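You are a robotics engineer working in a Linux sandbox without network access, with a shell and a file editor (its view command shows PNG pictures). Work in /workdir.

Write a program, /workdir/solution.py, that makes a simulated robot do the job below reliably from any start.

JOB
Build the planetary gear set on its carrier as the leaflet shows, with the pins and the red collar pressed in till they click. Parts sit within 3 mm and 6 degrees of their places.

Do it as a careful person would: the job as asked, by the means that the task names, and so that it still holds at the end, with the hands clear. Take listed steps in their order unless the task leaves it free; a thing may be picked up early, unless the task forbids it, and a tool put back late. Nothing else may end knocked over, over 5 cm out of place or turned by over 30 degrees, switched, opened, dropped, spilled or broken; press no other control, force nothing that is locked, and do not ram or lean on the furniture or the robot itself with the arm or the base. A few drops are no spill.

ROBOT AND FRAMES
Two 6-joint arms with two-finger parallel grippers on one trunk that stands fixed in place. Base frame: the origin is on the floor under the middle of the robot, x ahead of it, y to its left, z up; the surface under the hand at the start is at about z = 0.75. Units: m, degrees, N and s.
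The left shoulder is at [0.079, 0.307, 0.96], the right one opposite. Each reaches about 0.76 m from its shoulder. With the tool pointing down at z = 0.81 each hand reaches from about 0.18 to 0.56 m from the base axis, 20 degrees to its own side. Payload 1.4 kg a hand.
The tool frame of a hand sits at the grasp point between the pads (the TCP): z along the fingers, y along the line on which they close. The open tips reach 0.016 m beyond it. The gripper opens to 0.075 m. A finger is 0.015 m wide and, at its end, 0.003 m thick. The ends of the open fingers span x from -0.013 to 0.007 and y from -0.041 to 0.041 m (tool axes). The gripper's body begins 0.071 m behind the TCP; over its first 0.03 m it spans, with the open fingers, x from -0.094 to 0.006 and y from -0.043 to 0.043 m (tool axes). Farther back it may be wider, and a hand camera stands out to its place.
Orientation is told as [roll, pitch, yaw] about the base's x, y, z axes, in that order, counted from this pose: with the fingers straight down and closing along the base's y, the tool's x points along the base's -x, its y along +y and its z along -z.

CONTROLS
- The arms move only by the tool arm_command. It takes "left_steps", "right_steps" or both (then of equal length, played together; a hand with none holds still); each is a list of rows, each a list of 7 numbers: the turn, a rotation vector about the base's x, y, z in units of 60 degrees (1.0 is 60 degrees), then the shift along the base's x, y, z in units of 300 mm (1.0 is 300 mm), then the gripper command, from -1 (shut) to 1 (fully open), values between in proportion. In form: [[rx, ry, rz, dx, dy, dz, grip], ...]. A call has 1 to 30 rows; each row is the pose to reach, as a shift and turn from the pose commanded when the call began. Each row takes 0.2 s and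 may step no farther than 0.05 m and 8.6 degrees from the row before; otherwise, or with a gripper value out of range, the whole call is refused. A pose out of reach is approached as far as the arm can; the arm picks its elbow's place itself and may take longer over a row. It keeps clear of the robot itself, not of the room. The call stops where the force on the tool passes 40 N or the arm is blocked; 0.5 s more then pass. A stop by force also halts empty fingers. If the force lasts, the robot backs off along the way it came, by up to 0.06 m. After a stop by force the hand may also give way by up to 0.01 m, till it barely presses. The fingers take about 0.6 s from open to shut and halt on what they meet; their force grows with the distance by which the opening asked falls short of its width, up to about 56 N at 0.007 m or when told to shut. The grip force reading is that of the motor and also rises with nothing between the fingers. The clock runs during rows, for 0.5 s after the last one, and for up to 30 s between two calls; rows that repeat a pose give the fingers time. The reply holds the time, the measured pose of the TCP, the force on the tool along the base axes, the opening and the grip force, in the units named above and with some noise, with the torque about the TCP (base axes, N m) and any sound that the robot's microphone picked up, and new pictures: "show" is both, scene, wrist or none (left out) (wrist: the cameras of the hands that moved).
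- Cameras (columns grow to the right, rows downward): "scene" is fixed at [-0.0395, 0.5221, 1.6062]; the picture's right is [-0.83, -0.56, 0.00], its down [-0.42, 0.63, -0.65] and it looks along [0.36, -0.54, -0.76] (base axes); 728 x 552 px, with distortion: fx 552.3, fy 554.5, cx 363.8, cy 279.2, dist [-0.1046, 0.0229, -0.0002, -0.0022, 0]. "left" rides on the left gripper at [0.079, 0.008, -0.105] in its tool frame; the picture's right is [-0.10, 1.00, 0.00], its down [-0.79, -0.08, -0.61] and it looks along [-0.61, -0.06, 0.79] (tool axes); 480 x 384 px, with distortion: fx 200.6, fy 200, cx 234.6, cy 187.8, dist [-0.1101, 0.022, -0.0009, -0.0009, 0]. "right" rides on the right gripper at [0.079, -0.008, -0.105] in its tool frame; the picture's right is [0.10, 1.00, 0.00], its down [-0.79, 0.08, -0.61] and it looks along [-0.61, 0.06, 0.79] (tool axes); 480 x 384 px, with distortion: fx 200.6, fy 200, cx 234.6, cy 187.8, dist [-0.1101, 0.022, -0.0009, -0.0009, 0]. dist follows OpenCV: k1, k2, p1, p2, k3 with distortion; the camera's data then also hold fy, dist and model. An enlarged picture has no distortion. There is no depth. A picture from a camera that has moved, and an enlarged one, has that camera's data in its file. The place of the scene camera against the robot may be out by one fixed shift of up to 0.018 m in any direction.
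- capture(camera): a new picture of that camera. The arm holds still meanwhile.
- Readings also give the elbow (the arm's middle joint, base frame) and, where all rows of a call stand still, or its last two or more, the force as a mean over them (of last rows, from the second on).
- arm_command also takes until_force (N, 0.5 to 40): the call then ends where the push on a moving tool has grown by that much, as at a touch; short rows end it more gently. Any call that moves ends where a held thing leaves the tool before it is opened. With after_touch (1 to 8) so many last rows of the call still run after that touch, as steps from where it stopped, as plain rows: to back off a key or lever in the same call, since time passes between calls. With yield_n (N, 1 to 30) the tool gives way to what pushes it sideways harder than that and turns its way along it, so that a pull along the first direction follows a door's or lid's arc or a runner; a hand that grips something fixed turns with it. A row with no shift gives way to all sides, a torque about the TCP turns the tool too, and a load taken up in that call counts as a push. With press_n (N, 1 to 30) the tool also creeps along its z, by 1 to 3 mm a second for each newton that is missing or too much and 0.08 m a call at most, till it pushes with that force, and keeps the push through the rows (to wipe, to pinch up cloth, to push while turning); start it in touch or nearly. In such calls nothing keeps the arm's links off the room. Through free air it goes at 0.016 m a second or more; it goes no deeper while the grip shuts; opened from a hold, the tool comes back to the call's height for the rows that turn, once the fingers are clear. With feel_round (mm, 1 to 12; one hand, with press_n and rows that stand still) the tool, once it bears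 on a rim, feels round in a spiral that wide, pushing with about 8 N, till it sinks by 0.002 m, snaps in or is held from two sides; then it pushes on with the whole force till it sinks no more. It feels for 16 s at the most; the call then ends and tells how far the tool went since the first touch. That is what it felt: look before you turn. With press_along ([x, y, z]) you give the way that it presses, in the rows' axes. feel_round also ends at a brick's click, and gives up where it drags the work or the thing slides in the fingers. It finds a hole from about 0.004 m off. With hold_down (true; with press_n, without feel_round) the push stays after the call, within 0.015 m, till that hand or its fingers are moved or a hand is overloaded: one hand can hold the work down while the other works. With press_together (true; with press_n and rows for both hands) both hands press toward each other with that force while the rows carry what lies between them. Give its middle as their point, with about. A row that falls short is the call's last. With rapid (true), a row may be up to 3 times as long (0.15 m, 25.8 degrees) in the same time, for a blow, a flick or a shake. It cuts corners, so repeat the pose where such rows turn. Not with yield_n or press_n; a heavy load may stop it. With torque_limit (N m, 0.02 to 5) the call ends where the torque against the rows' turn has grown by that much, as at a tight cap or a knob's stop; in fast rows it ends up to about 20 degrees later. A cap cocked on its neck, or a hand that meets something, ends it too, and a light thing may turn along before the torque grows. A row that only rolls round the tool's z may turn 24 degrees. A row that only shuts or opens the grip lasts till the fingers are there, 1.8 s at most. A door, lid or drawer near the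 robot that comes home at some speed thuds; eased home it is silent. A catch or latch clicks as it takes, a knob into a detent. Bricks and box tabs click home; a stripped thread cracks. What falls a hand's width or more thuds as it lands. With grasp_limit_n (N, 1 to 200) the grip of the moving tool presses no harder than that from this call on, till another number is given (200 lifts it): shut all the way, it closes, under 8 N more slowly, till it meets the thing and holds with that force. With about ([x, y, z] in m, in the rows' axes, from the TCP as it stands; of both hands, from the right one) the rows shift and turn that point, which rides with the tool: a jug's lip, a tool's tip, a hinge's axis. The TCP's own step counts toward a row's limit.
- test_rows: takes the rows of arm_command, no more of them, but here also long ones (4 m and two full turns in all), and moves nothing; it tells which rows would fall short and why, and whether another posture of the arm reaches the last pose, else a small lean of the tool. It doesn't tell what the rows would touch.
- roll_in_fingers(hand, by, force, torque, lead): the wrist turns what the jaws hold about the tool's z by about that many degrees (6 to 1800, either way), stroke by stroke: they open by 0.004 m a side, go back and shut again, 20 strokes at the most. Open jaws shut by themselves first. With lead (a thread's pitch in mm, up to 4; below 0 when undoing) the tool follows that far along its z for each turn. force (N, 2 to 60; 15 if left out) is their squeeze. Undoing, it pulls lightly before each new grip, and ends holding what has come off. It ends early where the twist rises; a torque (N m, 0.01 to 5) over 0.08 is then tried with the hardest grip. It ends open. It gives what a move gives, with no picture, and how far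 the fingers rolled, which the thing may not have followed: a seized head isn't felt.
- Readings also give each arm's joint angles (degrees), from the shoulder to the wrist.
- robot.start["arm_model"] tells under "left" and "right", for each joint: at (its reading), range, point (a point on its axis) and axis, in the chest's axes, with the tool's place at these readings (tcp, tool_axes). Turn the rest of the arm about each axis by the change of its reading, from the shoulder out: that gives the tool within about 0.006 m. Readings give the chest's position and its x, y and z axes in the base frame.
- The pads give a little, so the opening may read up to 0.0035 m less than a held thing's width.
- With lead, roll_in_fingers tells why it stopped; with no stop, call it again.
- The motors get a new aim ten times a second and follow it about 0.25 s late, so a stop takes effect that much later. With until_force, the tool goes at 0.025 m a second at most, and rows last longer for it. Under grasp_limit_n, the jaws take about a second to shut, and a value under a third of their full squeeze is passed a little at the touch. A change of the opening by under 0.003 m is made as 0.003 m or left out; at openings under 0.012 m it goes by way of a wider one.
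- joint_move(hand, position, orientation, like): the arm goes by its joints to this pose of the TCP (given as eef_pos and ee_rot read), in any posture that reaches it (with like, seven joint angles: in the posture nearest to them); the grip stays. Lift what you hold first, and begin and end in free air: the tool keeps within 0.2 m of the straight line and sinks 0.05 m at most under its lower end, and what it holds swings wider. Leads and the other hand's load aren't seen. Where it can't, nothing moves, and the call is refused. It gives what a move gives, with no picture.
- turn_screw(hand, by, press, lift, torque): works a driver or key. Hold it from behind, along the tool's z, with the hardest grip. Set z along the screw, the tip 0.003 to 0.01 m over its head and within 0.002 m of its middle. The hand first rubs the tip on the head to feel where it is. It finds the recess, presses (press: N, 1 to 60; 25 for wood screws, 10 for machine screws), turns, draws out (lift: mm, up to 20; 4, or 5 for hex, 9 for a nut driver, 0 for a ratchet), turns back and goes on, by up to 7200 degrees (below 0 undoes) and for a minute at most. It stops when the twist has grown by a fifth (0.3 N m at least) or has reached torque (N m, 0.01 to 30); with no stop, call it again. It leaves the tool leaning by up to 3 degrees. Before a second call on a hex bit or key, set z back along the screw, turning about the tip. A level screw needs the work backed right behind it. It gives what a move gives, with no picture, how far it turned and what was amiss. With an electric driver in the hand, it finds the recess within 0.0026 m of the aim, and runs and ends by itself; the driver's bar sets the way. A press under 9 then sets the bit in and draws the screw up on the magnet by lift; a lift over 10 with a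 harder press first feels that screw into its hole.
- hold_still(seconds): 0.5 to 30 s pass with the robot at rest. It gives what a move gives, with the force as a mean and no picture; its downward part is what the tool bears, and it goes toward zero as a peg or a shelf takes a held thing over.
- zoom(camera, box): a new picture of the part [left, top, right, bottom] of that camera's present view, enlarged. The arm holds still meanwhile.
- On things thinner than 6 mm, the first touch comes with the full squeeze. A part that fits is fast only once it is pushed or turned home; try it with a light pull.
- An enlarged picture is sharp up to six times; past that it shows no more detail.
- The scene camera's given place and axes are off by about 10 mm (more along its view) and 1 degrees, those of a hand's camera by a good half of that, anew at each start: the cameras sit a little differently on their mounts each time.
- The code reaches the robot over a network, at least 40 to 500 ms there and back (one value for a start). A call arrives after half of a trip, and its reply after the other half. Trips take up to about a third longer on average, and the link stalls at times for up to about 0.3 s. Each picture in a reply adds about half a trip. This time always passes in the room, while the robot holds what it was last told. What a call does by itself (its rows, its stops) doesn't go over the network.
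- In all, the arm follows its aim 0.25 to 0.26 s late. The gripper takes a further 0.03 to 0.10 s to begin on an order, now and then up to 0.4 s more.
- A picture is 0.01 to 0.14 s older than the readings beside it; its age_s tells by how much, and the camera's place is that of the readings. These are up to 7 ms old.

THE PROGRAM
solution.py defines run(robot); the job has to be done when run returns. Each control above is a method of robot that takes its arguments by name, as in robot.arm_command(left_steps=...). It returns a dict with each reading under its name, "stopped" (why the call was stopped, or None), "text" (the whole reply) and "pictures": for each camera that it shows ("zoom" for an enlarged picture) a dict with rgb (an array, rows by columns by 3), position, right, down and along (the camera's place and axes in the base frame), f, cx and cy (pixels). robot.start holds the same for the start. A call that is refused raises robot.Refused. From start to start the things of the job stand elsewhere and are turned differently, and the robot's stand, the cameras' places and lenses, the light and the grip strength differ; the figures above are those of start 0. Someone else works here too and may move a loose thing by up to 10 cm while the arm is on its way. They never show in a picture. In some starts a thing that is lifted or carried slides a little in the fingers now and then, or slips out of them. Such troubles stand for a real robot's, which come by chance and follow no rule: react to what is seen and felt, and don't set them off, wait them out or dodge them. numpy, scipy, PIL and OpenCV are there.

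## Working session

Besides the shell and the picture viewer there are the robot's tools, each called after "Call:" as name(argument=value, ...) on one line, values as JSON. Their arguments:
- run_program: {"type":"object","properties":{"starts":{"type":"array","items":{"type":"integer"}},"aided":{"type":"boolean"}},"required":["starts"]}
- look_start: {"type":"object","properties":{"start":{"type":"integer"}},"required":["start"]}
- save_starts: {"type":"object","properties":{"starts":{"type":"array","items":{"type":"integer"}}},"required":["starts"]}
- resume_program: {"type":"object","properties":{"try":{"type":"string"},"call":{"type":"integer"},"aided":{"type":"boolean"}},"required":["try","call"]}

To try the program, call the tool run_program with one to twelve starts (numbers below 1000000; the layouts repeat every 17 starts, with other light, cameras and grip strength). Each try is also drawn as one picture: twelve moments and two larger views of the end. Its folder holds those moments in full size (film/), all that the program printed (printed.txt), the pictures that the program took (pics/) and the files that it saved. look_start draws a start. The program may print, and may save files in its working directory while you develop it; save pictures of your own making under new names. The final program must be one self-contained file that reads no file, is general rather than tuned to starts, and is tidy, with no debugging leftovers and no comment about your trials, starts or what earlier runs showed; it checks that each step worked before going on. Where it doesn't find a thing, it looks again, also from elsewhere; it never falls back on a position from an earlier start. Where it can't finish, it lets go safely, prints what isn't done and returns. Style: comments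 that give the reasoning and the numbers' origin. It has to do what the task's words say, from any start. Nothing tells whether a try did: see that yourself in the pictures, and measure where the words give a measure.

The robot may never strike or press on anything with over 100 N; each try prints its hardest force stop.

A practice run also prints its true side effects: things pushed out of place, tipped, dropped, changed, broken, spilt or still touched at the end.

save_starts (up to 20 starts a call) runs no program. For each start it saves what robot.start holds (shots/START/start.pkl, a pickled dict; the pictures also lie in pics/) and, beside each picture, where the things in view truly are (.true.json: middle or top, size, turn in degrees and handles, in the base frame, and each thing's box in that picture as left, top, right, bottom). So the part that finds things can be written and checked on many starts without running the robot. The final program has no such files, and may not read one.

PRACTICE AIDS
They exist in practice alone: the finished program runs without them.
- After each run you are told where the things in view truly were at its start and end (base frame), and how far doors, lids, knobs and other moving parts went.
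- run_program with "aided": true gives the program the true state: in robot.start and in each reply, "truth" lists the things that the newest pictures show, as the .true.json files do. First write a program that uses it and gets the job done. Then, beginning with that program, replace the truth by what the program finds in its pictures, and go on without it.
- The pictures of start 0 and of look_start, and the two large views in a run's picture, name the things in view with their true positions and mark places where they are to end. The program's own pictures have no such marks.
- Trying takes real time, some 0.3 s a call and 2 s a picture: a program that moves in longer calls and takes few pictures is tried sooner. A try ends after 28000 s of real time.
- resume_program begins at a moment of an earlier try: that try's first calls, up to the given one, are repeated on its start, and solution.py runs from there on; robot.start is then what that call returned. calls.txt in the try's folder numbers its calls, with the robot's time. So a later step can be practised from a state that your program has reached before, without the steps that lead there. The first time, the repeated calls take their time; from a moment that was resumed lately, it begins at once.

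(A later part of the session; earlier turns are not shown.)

```bash
cd /workdir; ls; ls runs | tail -20; cat drop; wc -l src/*; grep -n "share" src/*.py
```

```text
__pycache__
build.py
cal.pkl
d1.py
d2.py
d3.py
dbg.py
det.pkl
dev.py
drop
e1.py
e2.py
e3.py
e4.py
e40.py
e41.py
e5.py
ed.py
edge.py
fd.py
fits.pkl
kin.py
lg
lib.py
mm.py
mont.py
mv.py
o1.py
o10.py
o11.py
o12.py
o13.py
o14.py
o15.py
o16.py
o17.py
o18.py
o2.py
o20.py
o21.py
o22.py
o23.py
o24.py
o25.py
o26.py
o27.py
o28.py
o29.py
o3.py
o30.py
o31.py
o32.py
o33.py
o34.py
o35.py
o36.pkl
o36.py
o37.py
o38.py
o38b.py
o39.py
o4.py
o40.py
o41.py
o42.py
o43.py
o44.py
o45.py
o46.py
o47.py
o48.py
o49.py
o5.py
o50.py
o51.py
o52.py
o53.py
o54.py
o55.py
o56.py
o6.py
o7.py
o8.py
o9.py
obs.pkl
off.py
p1.py
pics
plot.py
reach.py
runs
shots
sinkq.npy
skip
solution.py
src
src_bak1
src_bak2
src_bak3
src_bak4
src_bak5
src_bak6
src_bak7
st.py
start0
t1.py
t2.py
t3.py
t4.py
t5.py
t6.py
t7.py
t8.py
v
040_start89
040_start91
040_start93
040_start95
040_start96
040_start98
041_start103
041_start104
041_start106
041_start108
041_start110
041_start112
041_start113
041_start115
042_start120
042_start121
042_start123
042_start125
042_start127
042_start129
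{120: {'centre':'flip','collar':'lie'}, 121: {'centre':'lie','collar':'flip'}, 123: {'centre':'flip','ring':1}, 125: {'centre':'lie','collar':'lie'}, 127: {'pin':2,'ring':1}, 129: {'pin':1,'ring':2,'star':1}}
   114 src/m1_geometry.py
   266 src/m2_arm.py
   264 src/m3_vision.py
   243 src/m4_parts.py
   181 src/m5_bench.py
   122 src/m6_worker.py
   218 src/m7_survey.py
   310 src/m8_handling.py
   406 src/m9_job.py
  2124 total
src/m3_vision.py:81:    share = (np.arange(count)[:, None] + 0.5) / count
src/m3_vision.py:82:    return edge_rows(a + share * (b - a), unit(b - a), outward, colour)
src/m3_vision.py:152:    """A pose found in a picture. support is the share of the visible edges that agree with it."""
src/m4_parts.py:211:        shares = ((np.array([0, self.shape.height]) - points[:, 2:]) / ray[:, 2:]).clip(0)
src/m4_parts.py:212:        crossings = points[:, None] + shares[..., None] * ray[:, None]
src/m5_bench.py:18:    share = (PLATE[2] - points[..., 2:]) / np.maximum(eye[..., 2:] - points[..., 2:], 1)
src/m5_bench.py:19:    crossing = points + share.clip(0, 1) * (eye - points)
src/m7_survey.py:6:# plain outlines that pieces of the earlier ones share.
src/m7_survey.py:63:    fit.share = fit.agree.sum() / len(shape.seen_from(view.eye, fit.pose))
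src/m7_survey.py:71:    return fit if fit.support > needed and fit.share > needed / 2 else None
src/m7_survey.py:78:    return max(filter(None, fits), key=lambda fit: fit.share, default=None)
src/m7_survey.py:86:    plain = fit.share * (part.lies or not shape.teeth)
src/m7_survey.py:88:    return (0.9 + fit.share / 10 if fit.toothed else plain) - 0.15 * vain
src/m8_handling.py:23:    and a number that they share if they differ only by the part's symmetry."""
src/m8_handling.py:146:        merits = [fit.share - 0.08 * k if fit else 0 for k, fit in enumerate(fits)]
src/m8_handling.py:166:        weak = fit and shape is PIN and fit.share < (0.5 if part.lies else 0.65)
src/m9_job.py:204:            dbg.log('SEATED', unit(view.eye - place_of(carrier))[2], np.array([[f.share * 10, change(carrier @ seats[0], f.pose)[2]] for f in fits[:6]]), dbg.truth(place_of(carrier @ seats[0]) + part.shape.height / 2 * Z))  #D
src/m9_job.py:206:                fit = max(fits, key=lambda fit: fit.share - 0.1 * (fit.seat is None))
src/m9_job.py:273:            for fit in sorted(filter(None, fits), key=lambda fit: -fit.share):
src/m9_job.py:276:                dbg.log('   top', fit.share, fit.support, fit.toothed, part.middle, tilt_of(fit.pose) / DEG)  #D
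src/m9_job.py:279:                sure = merit_of(shape, fit, self.missed) > 0.7 or (shape is RING and fit.share > 0.5)
```

```bash
cd /workdir; rm drop; cat skip; cat build.py; python3 build.py --final; wc solution.py; sed -n 1,640p solution.py
```

```text
import sys,glob,re
# python3 build.py [driver.py] [--final]
args=[a for a in sys.argv[1:] if not a.startswith('--')]
src=''.join(open(f).read() for f in sorted(glob.glob('/workdir/src/m*.py')))
clean=''.join(l for l in src.splitlines(True) if not l.rstrip().endswith('#D'))
open('/workdir/lib.py','w').write(clean)
if '--final' in sys.argv: src=clean
else:
    src+='\n\nimport sys; sys.path.insert(0,"/workdir"); import dbg\n'
    for a in args: src+=open(a).read()
    src+='\ndbg.attach(globals())\n'
open('/workdir/solution.py','w').write(src)
compile(src,'solution.py','exec')
  2076  13728 104258 solution.py
"""Builds the planetary gear set on its carrier.

Lengths are millimetres and angles radians, except where the robot is spoken to.
A pose is a 4 x 4 matrix in the base frame.
"""
from collections import namedtuple
from contextlib import suppress

import cv2
import numpy as np
from scipy import ndimage
from scipy.linalg import block_diag
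from scipy.optimize import least_squares

DEG = np.pi / 180
X, Y, Z = np.eye(3)
TABLE = 750.0                               # height of the bench, from the task


class Trouble(Exception):
    """A step did not work out; whoever catches this looks again and retries."""


class Missing(Trouble):
    """A part, given as the second argument, is not where it was thought to be."""


# ------------------------------------------------------------------ geometry

def norm(v):
    return np.linalg.norm(v, axis=-1)


def unit(v):
    return v / (norm(v)[..., None] + 1e-12)


def wrap(angle, period=2 * np.pi):
    return (angle + period / 2) % period - period / 2


def heading(angle):
    """Level unit vector(s) at this bearing."""
    return np.stack([np.cos(angle), np.sin(angle), np.zeros_like(angle)], -1)


def shift(v):
    v = np.asarray(v, float)
    T = np.tile(np.eye(4), v.shape[:-1] + (1, 1))
    T[..., :3, 3] = v
    return T


def spin(axis, angle):
    """Turn(s) about the x, y or z axis (0, 1, 2)."""
    T = np.tile(np.eye(4), np.shape(angle) + (1, 1))
    i, j = (axis + 1) % 3, (axis + 2) % 3
    T[..., i, i] = T[..., j, j] = np.cos(angle)
    T[..., j, i] = np.sin(angle)
    T[..., i, j] = -np.sin(angle)
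    return T


def twist(v):
    """Pose from six numbers: a shift and a rotation vector."""
    T = shift(v[:3])
    T[:3, :3] = cv2.Rodrigues(np.array(v[3:], float))[0]
    return T


def untwist(T):
    return np.r_[T[:3, 3], cv2.Rodrigues(np.ascontiguousarray(T[:3, :3]))[0].ravel()]


def inv(T):
    return np.linalg.inv(T)


def place_of(T):
    return T[..., :3, 3]


def yaw_of(T):
    return np.arctan2(T[1, 0], T[0, 0])


def tilt_of(T):
    return np.arccos(np.clip(T[2, 2], -1, 1))


def apply(T, points):
    return points @ np.swapaxes(T[..., :3, :3], -1, -2) + (
        place_of(T) if T.ndim == 2 else place_of(T)[..., None, :])


def upright(place, yaw=0.0):
    return shift(place) @ spin(2, yaw)


def tool_pose(place, yaw, lean):
    """Fingers down, facing along yaw; a positive lean tips them forward, away from the camera."""
    return shift(place) @ spin(2, yaw) @ spin(1, np.pi - lean)


def change(A, B):
    """Shift and turn (base axes) that take pose A to pose B."""
    return np.r_[place_of(B) - place_of(A), untwist(B @ inv(A))[3:]]


def moved(T, step):
    """Pose T after a shift and a turn (base axes) about its own origin."""
    out = twist(np.r_[0, 0, 0, step[3:]]) @ T
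    out[:3, 3] = place_of(T) + step[:3]
    return out


# ---------------------------------------------------------------------- arms

OPEN = 75.0                                 # widest opening of the fingers
# Stiffness of the joints in N mm per radian, from how far they yield under a known push.
STIFFNESS = np.array([75e3, 75e3, 75e3, 9.5e3, 9.5e3, 9.5e3])
# Beyond the motors, and so unseen by the readings: play in the swivel, and sag of shoulder, elbow
# and wrist (rows) as upper arm, forearm and hand (columns) stick out level. Both were measured
# by looking at things of known place from many postures.
PLAY = 0.15 * DEG
SAG = np.array([[0.75, 0.5, 0.25], [0, 0.55, 0.25], [0, 0, 0.6]]) * DEG


def read_pose(reply, side):
    roll, pitch, yaw = np.radians(reply[side + '_ee_rot'])
    return (shift(np.array(reply[side + '_eef_pos']) * 1000) @ spin(2, yaw) @ spin(1, pitch)
            @ spin(0, roll) @ spin(1, np.pi))


def frame(origin, axes):
    """Pose from an origin in metres and three axes, which come rounded."""
    T = shift(np.array(origin) * 1000)
    u, _, v = np.linalg.svd(np.transpose(axes))
    T[:3, :3] = u @ v
    return T


def picture_pose(picture):
    return frame(picture['position'], [picture[k] for k in ('right', 'down', 'along')])


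class Chain:
    """Closed-form kinematics: a swivel, three joints that pitch, a side tilt and a roll."""
    AXES = (2, 1, 1, 1, 0, 2)

    def __init__(self, start, side):
        model = start['arm_model'][side]
        used = [i for i, axis in enumerate(model['axis']) if any(axis)]
        chest = np.array(start['chest position'])
        point = (np.array(model['point'])[used] + chest) * 1000
        axis = np.array(model['axis'])[used]
        self.first_pose = tool = frame(model['tcp'] + chest, model['tool_axes'])
        wrist = point[5] + axis[5] * ((point[4] - point[5]) @ axis[5])
        self.base = np.r_[point[0, :2], point[1, 2]]
        self.crank = norm(point[1] - self.base)
        self.upper, self.fore, self.link = norm(np.diff([*point[1:4], wrist], axis=0))
        self.offset = -apply(inv(tool), wrist)
        q = self.solve(tool)
        sign = np.sign((self.jacobian(q)[3:].T * axis).sum(1))
        travel = np.radians(np.array(model['range']) - np.array(model['at'])[:, None])[used]
        self.low, self.high = np.sort(q[:, None] + sign[:, None] * travel).T

    def frames(self, q):
        steps = (self.base, self.crank * X, self.upper * Z, self.fore * Z, self.link * Z, 0 * Z)
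        out = [np.eye(4)]
        for i, (step, axis) in enumerate(zip(steps, self.AXES)):
            out.append(out[-1] @ shift(step) @ spin(axis, q[..., i]))
        return out[1:] + [out[-1] @ shift(self.offset)]

    def pose(self, q):
        return self.frames(q)[-1]

    def jacobian(self, q):
        *joints, tool = self.frames(q)
        axis = np.array([T[:3, k] for T, k in zip(joints, self.AXES)])
        lever = place_of(tool) - place_of(np.array(joints))
        return np.vstack([np.cross(axis, lever).T, axis.T])

    def solve(self, T):
        """Joint angles, elbow up; out of reach, those of the stretched arm."""
        wrist = place_of(T) - T[..., :3, :3] @ self.offset - self.base
        swivel = np.arctan2(wrist[..., 1], wrist[..., 0])
        M = spin(2, -swivel) @ T
        pitch = np.arctan2(M[..., 0, 2], M[..., 2, 2]) % (2 * np.pi)
        out = norm(wrist[..., :2]) - self.crank - self.link * np.sin(pitch)
        up = wrist[..., 2] - self.link * np.cos(pitch)
        a, b = self.upper, self.fore
        elbow = np.arccos(np.clip((out ** 2 + up ** 2 - a * a - b * b) / (2 * a * b), -1, 1))
        shoulder = np.arctan2(out, up) - np.arctan2(b * np.sin(elbow), a + b * np.cos(elbow))
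        return np.stack([swivel, shoulder, elbow, pitch - shoulder - elbow,
                         -np.arcsin(np.clip(M[..., 1, 2], -1, 1)),
                         np.arctan2(M[..., 1, 0], M[..., 1, 1])], -1)


def joint_errors(q, errors):
    out = np.zeros_like(q) + errors[:6]
    # Counted from a posture in the middle of the work, so that the offsets stay small.
    level = np.sin(np.cumsum(q[..., 1:4], -1)) - [0.4, 0.9, 0.3]
    out[..., 1:4] += level @ SAG.T * (1 + errors[15:])
    return out


class Hand:
    """One arm with its gripper and camera.

    The readings come from the motors and miss the true pose by an offset in each joint and a
    shift of the whole arm; the camera sits a little off its nominal mount. These errors are
    measured on the carrier and the fingertips, and all poses that a Hand takes or gives are
    corrected by them.
    """

    def __init__(self, robot, side):
        self.robot, self.side = robot, side
        self.chain = Chain(robot.start, side)
        self.lens = robot.start['pictures'][side]
        self.nominal_mount = inv(self.chain.first_pose) @ picture_pose(self.lens)
        self.errors = np.zeros(18)          # 6 joints, 3 shift, 6 camera mount, 3 extra sag
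        self.opening = OPEN                 # as commanded
        self.q = self.chain.solve(self.chain.first_pose)
        self.aim = self.q.copy()            # joint angles of the commanded pose
        self.clicked = False                # whether a part has been heard to snap in
        self.take_reading(robot.start)
        self.held, self.in_hand = None, np.eye(4)   # a part, and its pose in tool axes
        self.held_gap, self.taken = 0.0, np.eye(4)  # the opening and that pose as it was taken
        self.lead = np.zeros(6)             # what the command adds to make up for friction and sag

    def take_reading(self, reply):
        q = self.chain.solve(read_pose(reply, self.side))
        q[0] = np.clip(self.q[0], q[0] - PLAY, q[0] + PLAY)
        self.q, self.posture = q, reply[self.side + '_joint angles']
        self.gap = reply[self.side + '_finger_gap'] * 1000
        self.force = np.array(reply[self.side + '_ft_force'])
        self.fell_short = 'out of reach' in reply['text']
        self.stopped = reply['stopped'] or self.fell_short
        self.clicked |= any(sound in str(reply.get('heard')) for sound in ('snap', 'click'))

    def tool(self, q=None, errors=None):
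        q = self.q if q is None else q
        errors = self.errors if errors is None else errors
        return shift(errors[6:9]) @ self.chain.pose(q + joint_errors(q, errors))

    def mount(self, errors=None):
        return moved(self.nominal_mount, (self.errors if errors is None else errors)[9:15])

    def camera(self, q=None, errors=None):
        return self.tool(q, errors) @ self.mount(errors)

    def joints(self, T):
        true = self.chain.solve(shift(-self.errors[6:9]) @ T)
        return true - joint_errors(true - joint_errors(true, self.errors), self.errors)

    def leeway(self, T):
        """Angle left to the nearest joint limit. An arm that is stretched, or whose wrist is
        over its own base, follows badly; both count as limits."""
        q = self.joints(T)
        room = np.minimum(q - self.chain.low, self.chain.high - q).min(-1)
        wrist = norm((place_of(self.chain.frames(q)[4]) - self.chain.base)[..., :2])
        return np.minimum(np.minimum(room, q[..., 2] - 16 * DEG), (wrist - 130) / 200)

    @property
    def load(self):
        return self.held.shape.weight if self.held else 0.0

    def command_for(self, q, push=0.0):
        """Joint angles to command so that the soft arm comes to rest at q, bears its load and
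        pushes down with this force (N). Just commanding a lower pose would also shove sideways,
        so each joint is bent by what it yields."""
        force = (self.load - push) * Z
        lever = self.chain.pose(q)[:3, :3] @ place_of(self.in_hand)
        q = q + self.chain.jacobian(q).T @ np.r_[force, np.cross(lever, force)] / STIFFNESS
        q = self.chain.solve(moved(self.chain.pose(q), self.lead))
        return np.clip(q, self.chain.low + 0.5 * DEG, self.chain.high - 0.5 * DEG)

    def rows(self, aims):
        """These joint angles as the robot takes them: shifts and turns from the present command."""
        origin, grip = self.chain.pose(self.aim), float(min(2 * self.opening / OPEN - 1, 1))
        steps = np.array([change(origin, T) for T in self.chain.pose(np.array(aims))])
        rows = np.c_[steps[:, 3:] / (60 * DEG), steps[:, :3] / 300, np.full(len(steps), grip)]
        return {self.side + '_steps': rows.tolist()}

    def send(self, aims, **options):
        self.take_reading(self.robot.arm_command(**self.rows(aims), **options))
        self.aim = aims[-1]
        if self.stopped:                    # the robot then commands the pose it has got to
            self.aim, self.lead = self.q.copy(), np.zeros(6)
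        if self.held and self.gap < self.held_gap - 5:
            part = self.held
            part.pose = self.tool() @ self.in_hand
            self.held, self.in_hand = None, np.eye(4)
            raise Missing('the %s slipped out of the fingers' % part.shape.name, part)

    def play(self, aims):
        """Commands these joint angles, one to a row, with rows filled in wherever a step would
        pass the robot's limit of 50 mm or 8.6 degrees."""
        todo = [self.aim]
        for aim in aims:
            poses = self.chain.pose(np.linspace(todo[-1], aim, 5))
            step = np.max([norm(change(A, B).reshape(2, 3)) for A, B in zip(poses, poses[1:])], 0)
            count = int(max(4 * step / [44, 7.6 * DEG])) + 1
            todo += list(np.linspace(todo[-1], aim, count + 1)[1:])
        for first in range(1, len(todo), 30):
            self.send(todo[first:first + 30])
            if self.stopped:
                return

    def follow(self, path, pace=1.0):
        """Runs along a path of joint angles, easing in and out so that the soft arm doesn't swing.
        At pace 1 a row averages 22 mm or 4 degrees."""
        path = np.array([self.aim] + [self.command_for(q) for q in path])
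        poses = self.chain.pose(path)
        steps = np.array([norm(change(A, B).reshape(2, 3)) for A, B in zip(poses, poses[1:])])
        length = np.r_[0, np.cumsum((steps / [22, 4 * DEG]).max(1) + 1e-9)]
        count = int(length[-1] / pace) + 2
        eased = (1 - np.cos(np.pi * np.arange(1, count + 1) / count)) / 2 * length[-1]
        aims = np.transpose([np.interp(eased, length, column) for column in path.T])
        self.play([*aims, aims[-1], aims[-1]])  # two more rows let the arm come to rest

    def go(self, goal, pace=0.5):
        """Moves the tool along a straight line."""
        start = self.tool()
        step = change(start, goal)
        count = int(max(norm(step[:3]) / 10, norm(step[3:]) / (5 * DEG))) + 1
        self.follow([self.joints(moved(start, step * (k + 1) / count)) for k in range(count)], pace)

    def correct(self, goal):
        """Adds part of the present miss to the lead; all of it would overshoot, because friction
        lets go in jerks. The robot itself leaves turns under half a degree undone."""
        miss = change(self.tool() @ self.in_hand, goal @ self.in_hand)
        miss[3:] *= norm(miss[3:]) > 0.6 * DEG
        limit = np.r_[[30] * 3, [10 * DEG] * 3]
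        self.lead = np.clip(self.lead + 0.65 * miss, -limit, limit)

    def relax(self):
        """After a search or a stop, the robot's command is not known. A move by the joints to where
        the arm already is sets it anew, and takes the push off."""
        stopped, self.lead = self.stopped, np.zeros(6)
        self.aim = self.command_for(self.q)
        T = self.chain.pose(self.aim) @ spin(1, np.pi)
        angles = np.arctan2(T[2, 1], T[2, 2]), -np.arcsin(T[2, 0]), np.arctan2(T[1, 0], T[0, 0])
< truncated lines 359-362 >
...elf.posture))
        self.stopped = stopped

    def push(self, goal, force):
        """Pushes down with this force for a moment. The robot takes an arm that ends a call far
        behind its command for blocked, so the push eases off within the same call."""
        forces = [*np.linspace(3, force, 5)[1:], force - 0.2, force / 2, 3, 3]
        self.play([self.command_for(self.joints(goal), force) for force in forces])
        if self.stopped:
            self.relax()

    def feel_in(self, force):
        """Has the robot feel round on a rim, and then push down till nothing sinks any more."""
        self.send([self.aim] * 3, press_n=force, feel_round=4, press_along=[0, 0, -1])
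        self.relax()

    def grip(self, opening):
        self.opening = opening
        self.play([self.aim] * 2)

    def look(self, point, radius):
        """An enlarged picture that takes in this radius round a point."""
        lens = self.lens
        seen = apply(inv(self.camera()), np.asarray(point, float))
        # Past six times, a box 64 pixels high, enlarging shows no more.
        half = np.array([1.25, 1]) * np.clip(lens['f'] * radius / max(seen[2], 1), 32, 190)
        size = np.array(lens['rgb'].shape[1::-1])
        middle = np.clip(project(lens, seen), half, size - half)
        box = [int(round(v)) for v in (*(middle - half), *(middle + half))]
        picture = self.robot.zoom(camera=self.side, box=box)['pictures']['zoom']
        return View(picture, self, point)


# -------------------------------------------------------------------- vision
#
# A thing is known by its edges. Each row of an edge table holds a point, the edge's direction
# there, the way from its inner to its outer side, and the mix of red, green and blue in which the
# inner side is the brighter one (all zero where that depends on the background).

LIGHT = np.array([1, 1, 1]) / 3
WARM = np.array([0.7, 0.3, -1.0])           # brass and yellow against steel
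RED = np.array([1.0, -0.8, -0.2])
EITHER = np.zeros(3)


def project(lens, seen):
    """Pixels of points given in the camera's axes."""
    depth = np.maximum(seen[..., 2], 1.0)
    x, y = seen[..., 0] / depth, seen[..., 1] / depth
    if lens.get('dist') is not None:
        k1, k2, p1, p2, k3 = lens['dist']
        r = np.minimum(x * x + y * y, 4)    # the polynomial means nothing outside the picture
        gain = 1 + r * (k1 + r * (k2 + r * k3))
        x, y = (x * gain + 2 * p1 * x * y + p2 * (r + 2 * x * x),
                y * gain + p1 * (r + 2 * y * y) + 2 * p2 * x * y)
    return np.stack([lens['f'] * x + lens['cx'], lens.get('fy', lens['f']) * y + lens['cy']], -1)


class View:
    """A picture of a hand's camera. Its pose follows that hand's present calibration."""

    def __init__(self, picture, hand, target):
        self.lens, self.hand, self.target = picture, hand, target
        self.q, self.gap = hand.q.copy(), hand.gap
        self.rgb = cv2.GaussianBlur(picture['rgb'].astype(np.float32), (0, 0), 0.7)
        self.refresh()

    def refresh(self):
        self.tool = self.hand.tool(self.q)
        self.pose = self.hand.camera(self.q)
        self.eye, self.to_camera = place_of(self.pose), inv(self.pose)

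    def pixels(self, points):
        return project(self.lens, apply(self.to_camera, points))

    def inside(self, pixels, border=3):
        size = np.array(self.rgb.shape[1::-1])
        return ((pixels >= border) & (pixels < size - border)).all(-1)

    def behind_fingers(self, points, margin=1.0):
        """Which points a finger hides. Each is a wedge, bounded by five planes in tool axes."""
        points, eye = apply(inv(self.tool), points), place_of(self.hand.mount())
        hidden = False
        for side in (-1, 1):
            normals = np.array([X, Z, [-1, 0, 1.1], -side * Y, [0, side, 0.28]])
            offsets = np.array([6.5, 16, 24, -self.gap / 2, self.gap / 2 + 7.5]) + margin
            slack, rate = offsets - points @ normals.T, (eye - points) @ normals.T
            hit = slack / np.where(abs(rate) < 1e-9, 1e-9, rate)
            enter = np.where(rate < 0, hit, 0).max(-1).clip(0)
            hidden = hidden | (enter < np.where(rate >= 0, hit, 1).min(-1).clip(max=1))
        return hidden

    def sample(self, pixels):
        grid = pixels.astype(np.float32).reshape(len(pixels), -1, 2)
        colours = cv2.remap(self.rgb, grid, None, cv2.INTER_LINEAR, borderMode=cv2.BORDER_REPLICATE)
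        return colours.reshape(pixels.shape[:-1] + (3,))


def edge_rows(points, along, outward, colour):
    return np.hstack([np.broadcast_to(part, points.shape)
                      for part in (points, along, outward, colour)])


def arc(radius, z, count, colour, centre=(0, 0), span=(0, 2 * np.pi)):
    angle = span[0] + (np.arange(count) + 0.5) / count * (span[1] - span[0])
    return edge_rows(radius * heading(angle) + [centre[0], centre[1], z],
                     heading(angle + np.pi / 2), heading(angle), colour)


def segment(a, b, count, outward, colour):
    a, b = np.array(a, float), np.array(b, float)
    share = (np.arange(count)[:, None] + 0.5) / count
    return edge_rows(a + share * (b - a), unit(b - a), outward, colour)


def flanks(radius, low, high, count, eye, colour):
    """The two outlines of a cylinder round the z axis."""
    bearing = np.arctan2(eye[1], eye[0])
    half = np.arccos(min(1, radius / max(norm(eye[:2]), 1e-6)))
    count = int(count * norm(unit(eye)[:2]) + 0.5)
    return np.vstack([segment(radius * out + low * Z, radius * out + high * Z, count, out, colour)
                      for out in heading(bearing + np.array([-half, half]))])


def bore(radius, top, chamfer, count, eye, centre=(0, 0)):
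    """The dark mouth of a bore: the foot of its chamfer where that shows, else the rim."""
    foot = arc(radius, top - chamfer, count, -LIGHT, centre)
    shows = ((Z - foot[:, 6:9]) * (eye - foot[:, :3])).sum(1) > 0
    return np.where(shows[:, None], foot, arc(radius + chamfer, top, count, -LIGHT, centre))


def silhouette(profile, count, eye, colour):
    """Outline of a turned, convex body; profile lists its (radius, z) corners from the bottom up.
    A corner is on the outline where one face beside it is turned to the eye and the other not."""
    faces = unit(np.diff([(0, profile[0][1]), *profile, (0, profile[-1][1])], axis=0))
    parts = []
    for k, (radius, z) in enumerate(profile):
        rim = arc(radius, z, count, colour)
        below, above = (rim[:, 6:9] * dz - Z * dr for dr, dz in faces[k:k + 2])
        ray = eye - rim[:, :3]
        rim[:, 6:9] = unit(below + above)
        parts.append(rim[(below * ray).sum(1) * (above * ray).sum(1) < 0])
        if k and profile[k - 1][0] == radius:
            low = profile[k - 1][1]
            parts.append(flanks(radius, low, z, int((z - low) / 2), eye, colour))
    return np.vstack(parts)


def behind_cylinder(points, eye, radius, low, high):
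    """Which points a cylinder round the z axis hides from the eye."""
    ray = eye - points
    ends = np.sort((np.array([low, high]) - points[..., 2:]) / (ray[..., 2:] + 1e-9)).clip(0, 1)
    nearest = -(points * ray)[..., :2].sum(-1) / (norm(ray[..., :2]) ** 2 + 1e-9)
    nearest = nearest.clip(ends[..., 0], ends[..., 1])[..., None]
    return (ends[..., 1] > ends[..., 0]) & (norm((points + nearest * ray)[..., :2]) < radius)


def trace(view, edges, pose, reach):
    """Looks across each edge for the nearest clear step in the picture.
    Gives the pixels found, the edges' normals there and the steps' strength from 0 to 1."""
    pixel = view.pixels(apply(pose, edges[:, :3]))
    along = unit(view.pixels(apply(pose, edges[:, :3] + 0.1 * edges[:, 3:6])) - pixel)
    outward = view.pixels(apply(pose, edges[:, :3] + 0.1 * edges[:, 6:9])) - pixel
    normal = along[:, ::-1] * [1, -1]
    normal *= np.where((normal * outward).sum(1) < 0, -1, 1)[:, None]
    offsets = np.arange(-reach - 1, reach + 1.01, 0.5)
    across = pixel[:, None] + offsets[:, None] * normal[:, None]
    profile = sum(view.sample(across + k * along[:, None]) for k in (-1, 0, 1)) / 3
    steps, offsets = profile[:, :-2] - profile[:, 2:], offsets[1:-1]
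    step = np.where(edges[:, 9:].any(1)[:, None], (steps * edges[:, None, 9:]).sum(2),
                    norm(steps) / np.sqrt(3))
    peak = (step[:, 1:-1] >= step[:, :-2]) & (step[:, 1:-1] > step[:, 2:])
    merit = peak * np.sqrt(step[:, 1:-1].clip(0)) * np.exp(-(offsets[1:-1] / reach) ** 2 / 1.3)
    best, row = merit.argmax(1) + 1, np.arange(len(edges))
    a, b, c = step[row, best - 1], step[row, best], step[row, best + 1]
    offset = offsets[best] + 0.25 * (a - c) / np.minimum(a - 2 * b + c, -1e-6)
    # Steps under 2 grey levels a pixel are grain; from 10 on they count in full.
    strength = np.where(merit.max(1) > 0, ((b - 2) / 8).clip(0, 1), 0)
    return pixel + offset[:, None] * normal, normal, strength


class Fit:
    """A pose found in a picture. support is the share of the visible edges that agree with it."""

    def __init__(self, view, pose, edges, agree):
        self.view, self.pose, self.edges, self.agree = view, pose, edges, agree
        self.seen = view.to_camera @ pose   # which a later calibration leaves unchanged
        self.support = agree.sum() / max(len(agree), 12)


def belief_of(shifts, turns, frame=np.eye(4)):
    """Weights of a pose that may be off by these mm and degrees along and about a frame's axes."""
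    doubt = np.r_[np.ones(3) * shifts, np.ones(3) * turns * DEG]
    axes = np.kron(np.eye(2), frame[:3, :3]) / doubt
    return axes @ axes.T


def keeping_distance(belief, ray):
    """The same belief, for a thing whose apparent size is not to be trusted: it only takes the
    likeliest place on the line of sight."""
    normal = np.r_[unit(belief[:3, :3] @ ray), 0, 0, 0]
    return belief + np.outer(normal, normal) / 0.1 ** 2


def refine(view, outline, pose, belief, prior=None, reaches=(6, 4, 3, 2, 2)):
    """Moves a pose until the edges that outline(pose) gives lie on the picture's, while belief
    draws it to the prior pose. Blur and glare shift all edges of one colour in or out by some
    tenths of a millimetre, so that swell is fitted too."""
    prior, swell = pose if prior is None else prior, np.zeros(3)
    belief = block_diag(belief, np.eye(3) / 0.25 ** 2)
    detail = view.lens['f'] / norm(place_of(pose) - view.eye)          # pixels to a millimetre
    for reach in np.rint(np.array(reaches) * max(1, detail / 3)):
        plain = outline(pose)
        if len(plain) < 6:
            return Fit(view, pose, plain, np.zeros(len(plain)))
        kind = np.eye(3)[np.rint(plain[:, 9:].sum(1)).astype(int)]
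        edges = plain.copy()
        for step in range(3):
            edges[:, :3] = plain[:, :3] + (kind @ swell)[:, None] * plain[:, 6:9]
            if step == 0:
                found, normal, strength = trace(view, edges, pose, reach)
            points = apply(pose, edges[:, :3])
            pixel = view.pixels(points)
            miss = ((found - pixel) * normal).sum(1)
            slope = np.stack([((view.pixels(points + 0.01 * e) - pixel) * normal).sum(1) / 0.01
                              for e in (X, Y, Z)], 1)
            outward = (slope @ pose[:3, :3] * edges[:, 6:9]).sum(1)
            slope = np.c_[slope, np.cross(points - place_of(pose), slope), kind * outward[:, None]]
            # Neighbouring points err alike, so each counts as good to one pixel only.
            weighted = slope.T * strength / (1 + (miss / (0.3 * reach)) ** 2)
            pull = weighted @ miss + belief @ np.r_[change(pose, prior), -swell]
            update = np.linalg.solve(weighted @ slope + belief, pull)
            pose, swell = moved(pose, update[:6]), swell + update[6:]
        agree = strength * (abs(miss) < max(1, 0.35 * detail))
    return Fit(view, pose, edges, agree)


def search(view, outline, poses, reach, level=False, count=1):
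    """Slides the edges of each pose up to reach across the picture, in a level plane or in one
    that faces the camera. Gives the best places as (score from 0 to 1, pose)."""
    tables = [outline(pose) for pose in poses]
    if min(map(len, tables)) < 6:
        return []
    middles = np.array([apply(T, E[:, :3]).mean(0) for T, E in zip(poses, tables)])
    middle = middles[0]
    normal = Z if level else unit(view.eye - middle)
    depths = (middles - view.eye) @ normal / ((middle - view.eye) @ normal)
    first = X if level else unit(np.cross(view.pose[:3, 1], normal))
    axes = np.array([first, np.cross(normal, first)])
    cell = max(0.4, reach / 190)

    def flatten(points):
        ray = points - view.eye
        onto = view.eye + ray * ((middle - view.eye) @ normal / (ray @ normal))[:, None]
        return (onto - middle) @ axes.T / cell

    half = int(max(abs(flatten(apply(T, E[:, :3]))).max() for T, E in zip(poses, tables))) + 2
    span = int(reach / cell)
    ticks = np.arange(-span - half, span + half + 1) * cell
    pixels = view.pixels(middle + np.stack(np.meshgrid(ticks, ticks), -1) @ axes)
    patch = cv2.GaussianBlur(view.sample(pixels), (0, 0), 1.3)
    seen = view.inside(pixels)[..., None]
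    fields, scores = {}, []
    for pose, edges in zip(poses, tables):
        spot = flatten(apply(pose, edges[:, :3]))
        across = unit(flatten(apply(pose, edges[:, :3] + 0.1 * edges[:, 3:6])) - spot)[:, ::-1]
        across *= [1, -1]
        outward = flatten(apply(pose, edges[:, :3] + 0.1 * edges[:, 6:9])) - spot
        across *= -np.sign((across * outward).sum(1))[:, None]
        score = 0
        for colour in np.unique(edges[:, 9:], axis=0):
            signed, rows = colour.any(), (edges[:, 9:] == colour).all(1)
            if tuple(colour) not in fields:
                grey = patch @ (colour if signed else LIGHT).astype(np.float32)
                slope = np.dstack([cv2.Sobel(grey, -1, 1, 0), cv2.Sobel(grey, -1, 0, 1)])
                slope *= seen / (norm(slope)[..., None] + 16)   # strong and faint edges count alike
                fields[tuple(colour)] = slope if signed else doubled(slope)
            kernel = np.zeros((2 * half + 1, 2 * half + 1, 2), np.float32)
            column, row = (spot[rows].round().astype(int) + half).T
            np.add.at(kernel, (row, column), across[rows] if signed else doubled(across[rows]))
            score = score + cv2.matchTemplate(fields[tuple(colour)], kernel, cv2.TM_CCORR)
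        scores.append(score / len(edges))
    best, which, found = np.max(scores, 0), np.argmax(scores, 0), []
    for _ in range(count):
        row, column = np.unravel_index(best.argmax(), best.shape)
        offset, k = (np.array([column, row]) - span) * cell @ axes, which[row, column]
        found.append((best[row, column], shift(depths[k] * offset) @ poses[k]))
        cv2.circle(best, (int(column), int(row)), int(min(reach / 4, 12) / cell), -1.0, -1)
    return found


def doubled(v):
    """Vectors at twice their angle, which makes opposite slopes the same."""
```

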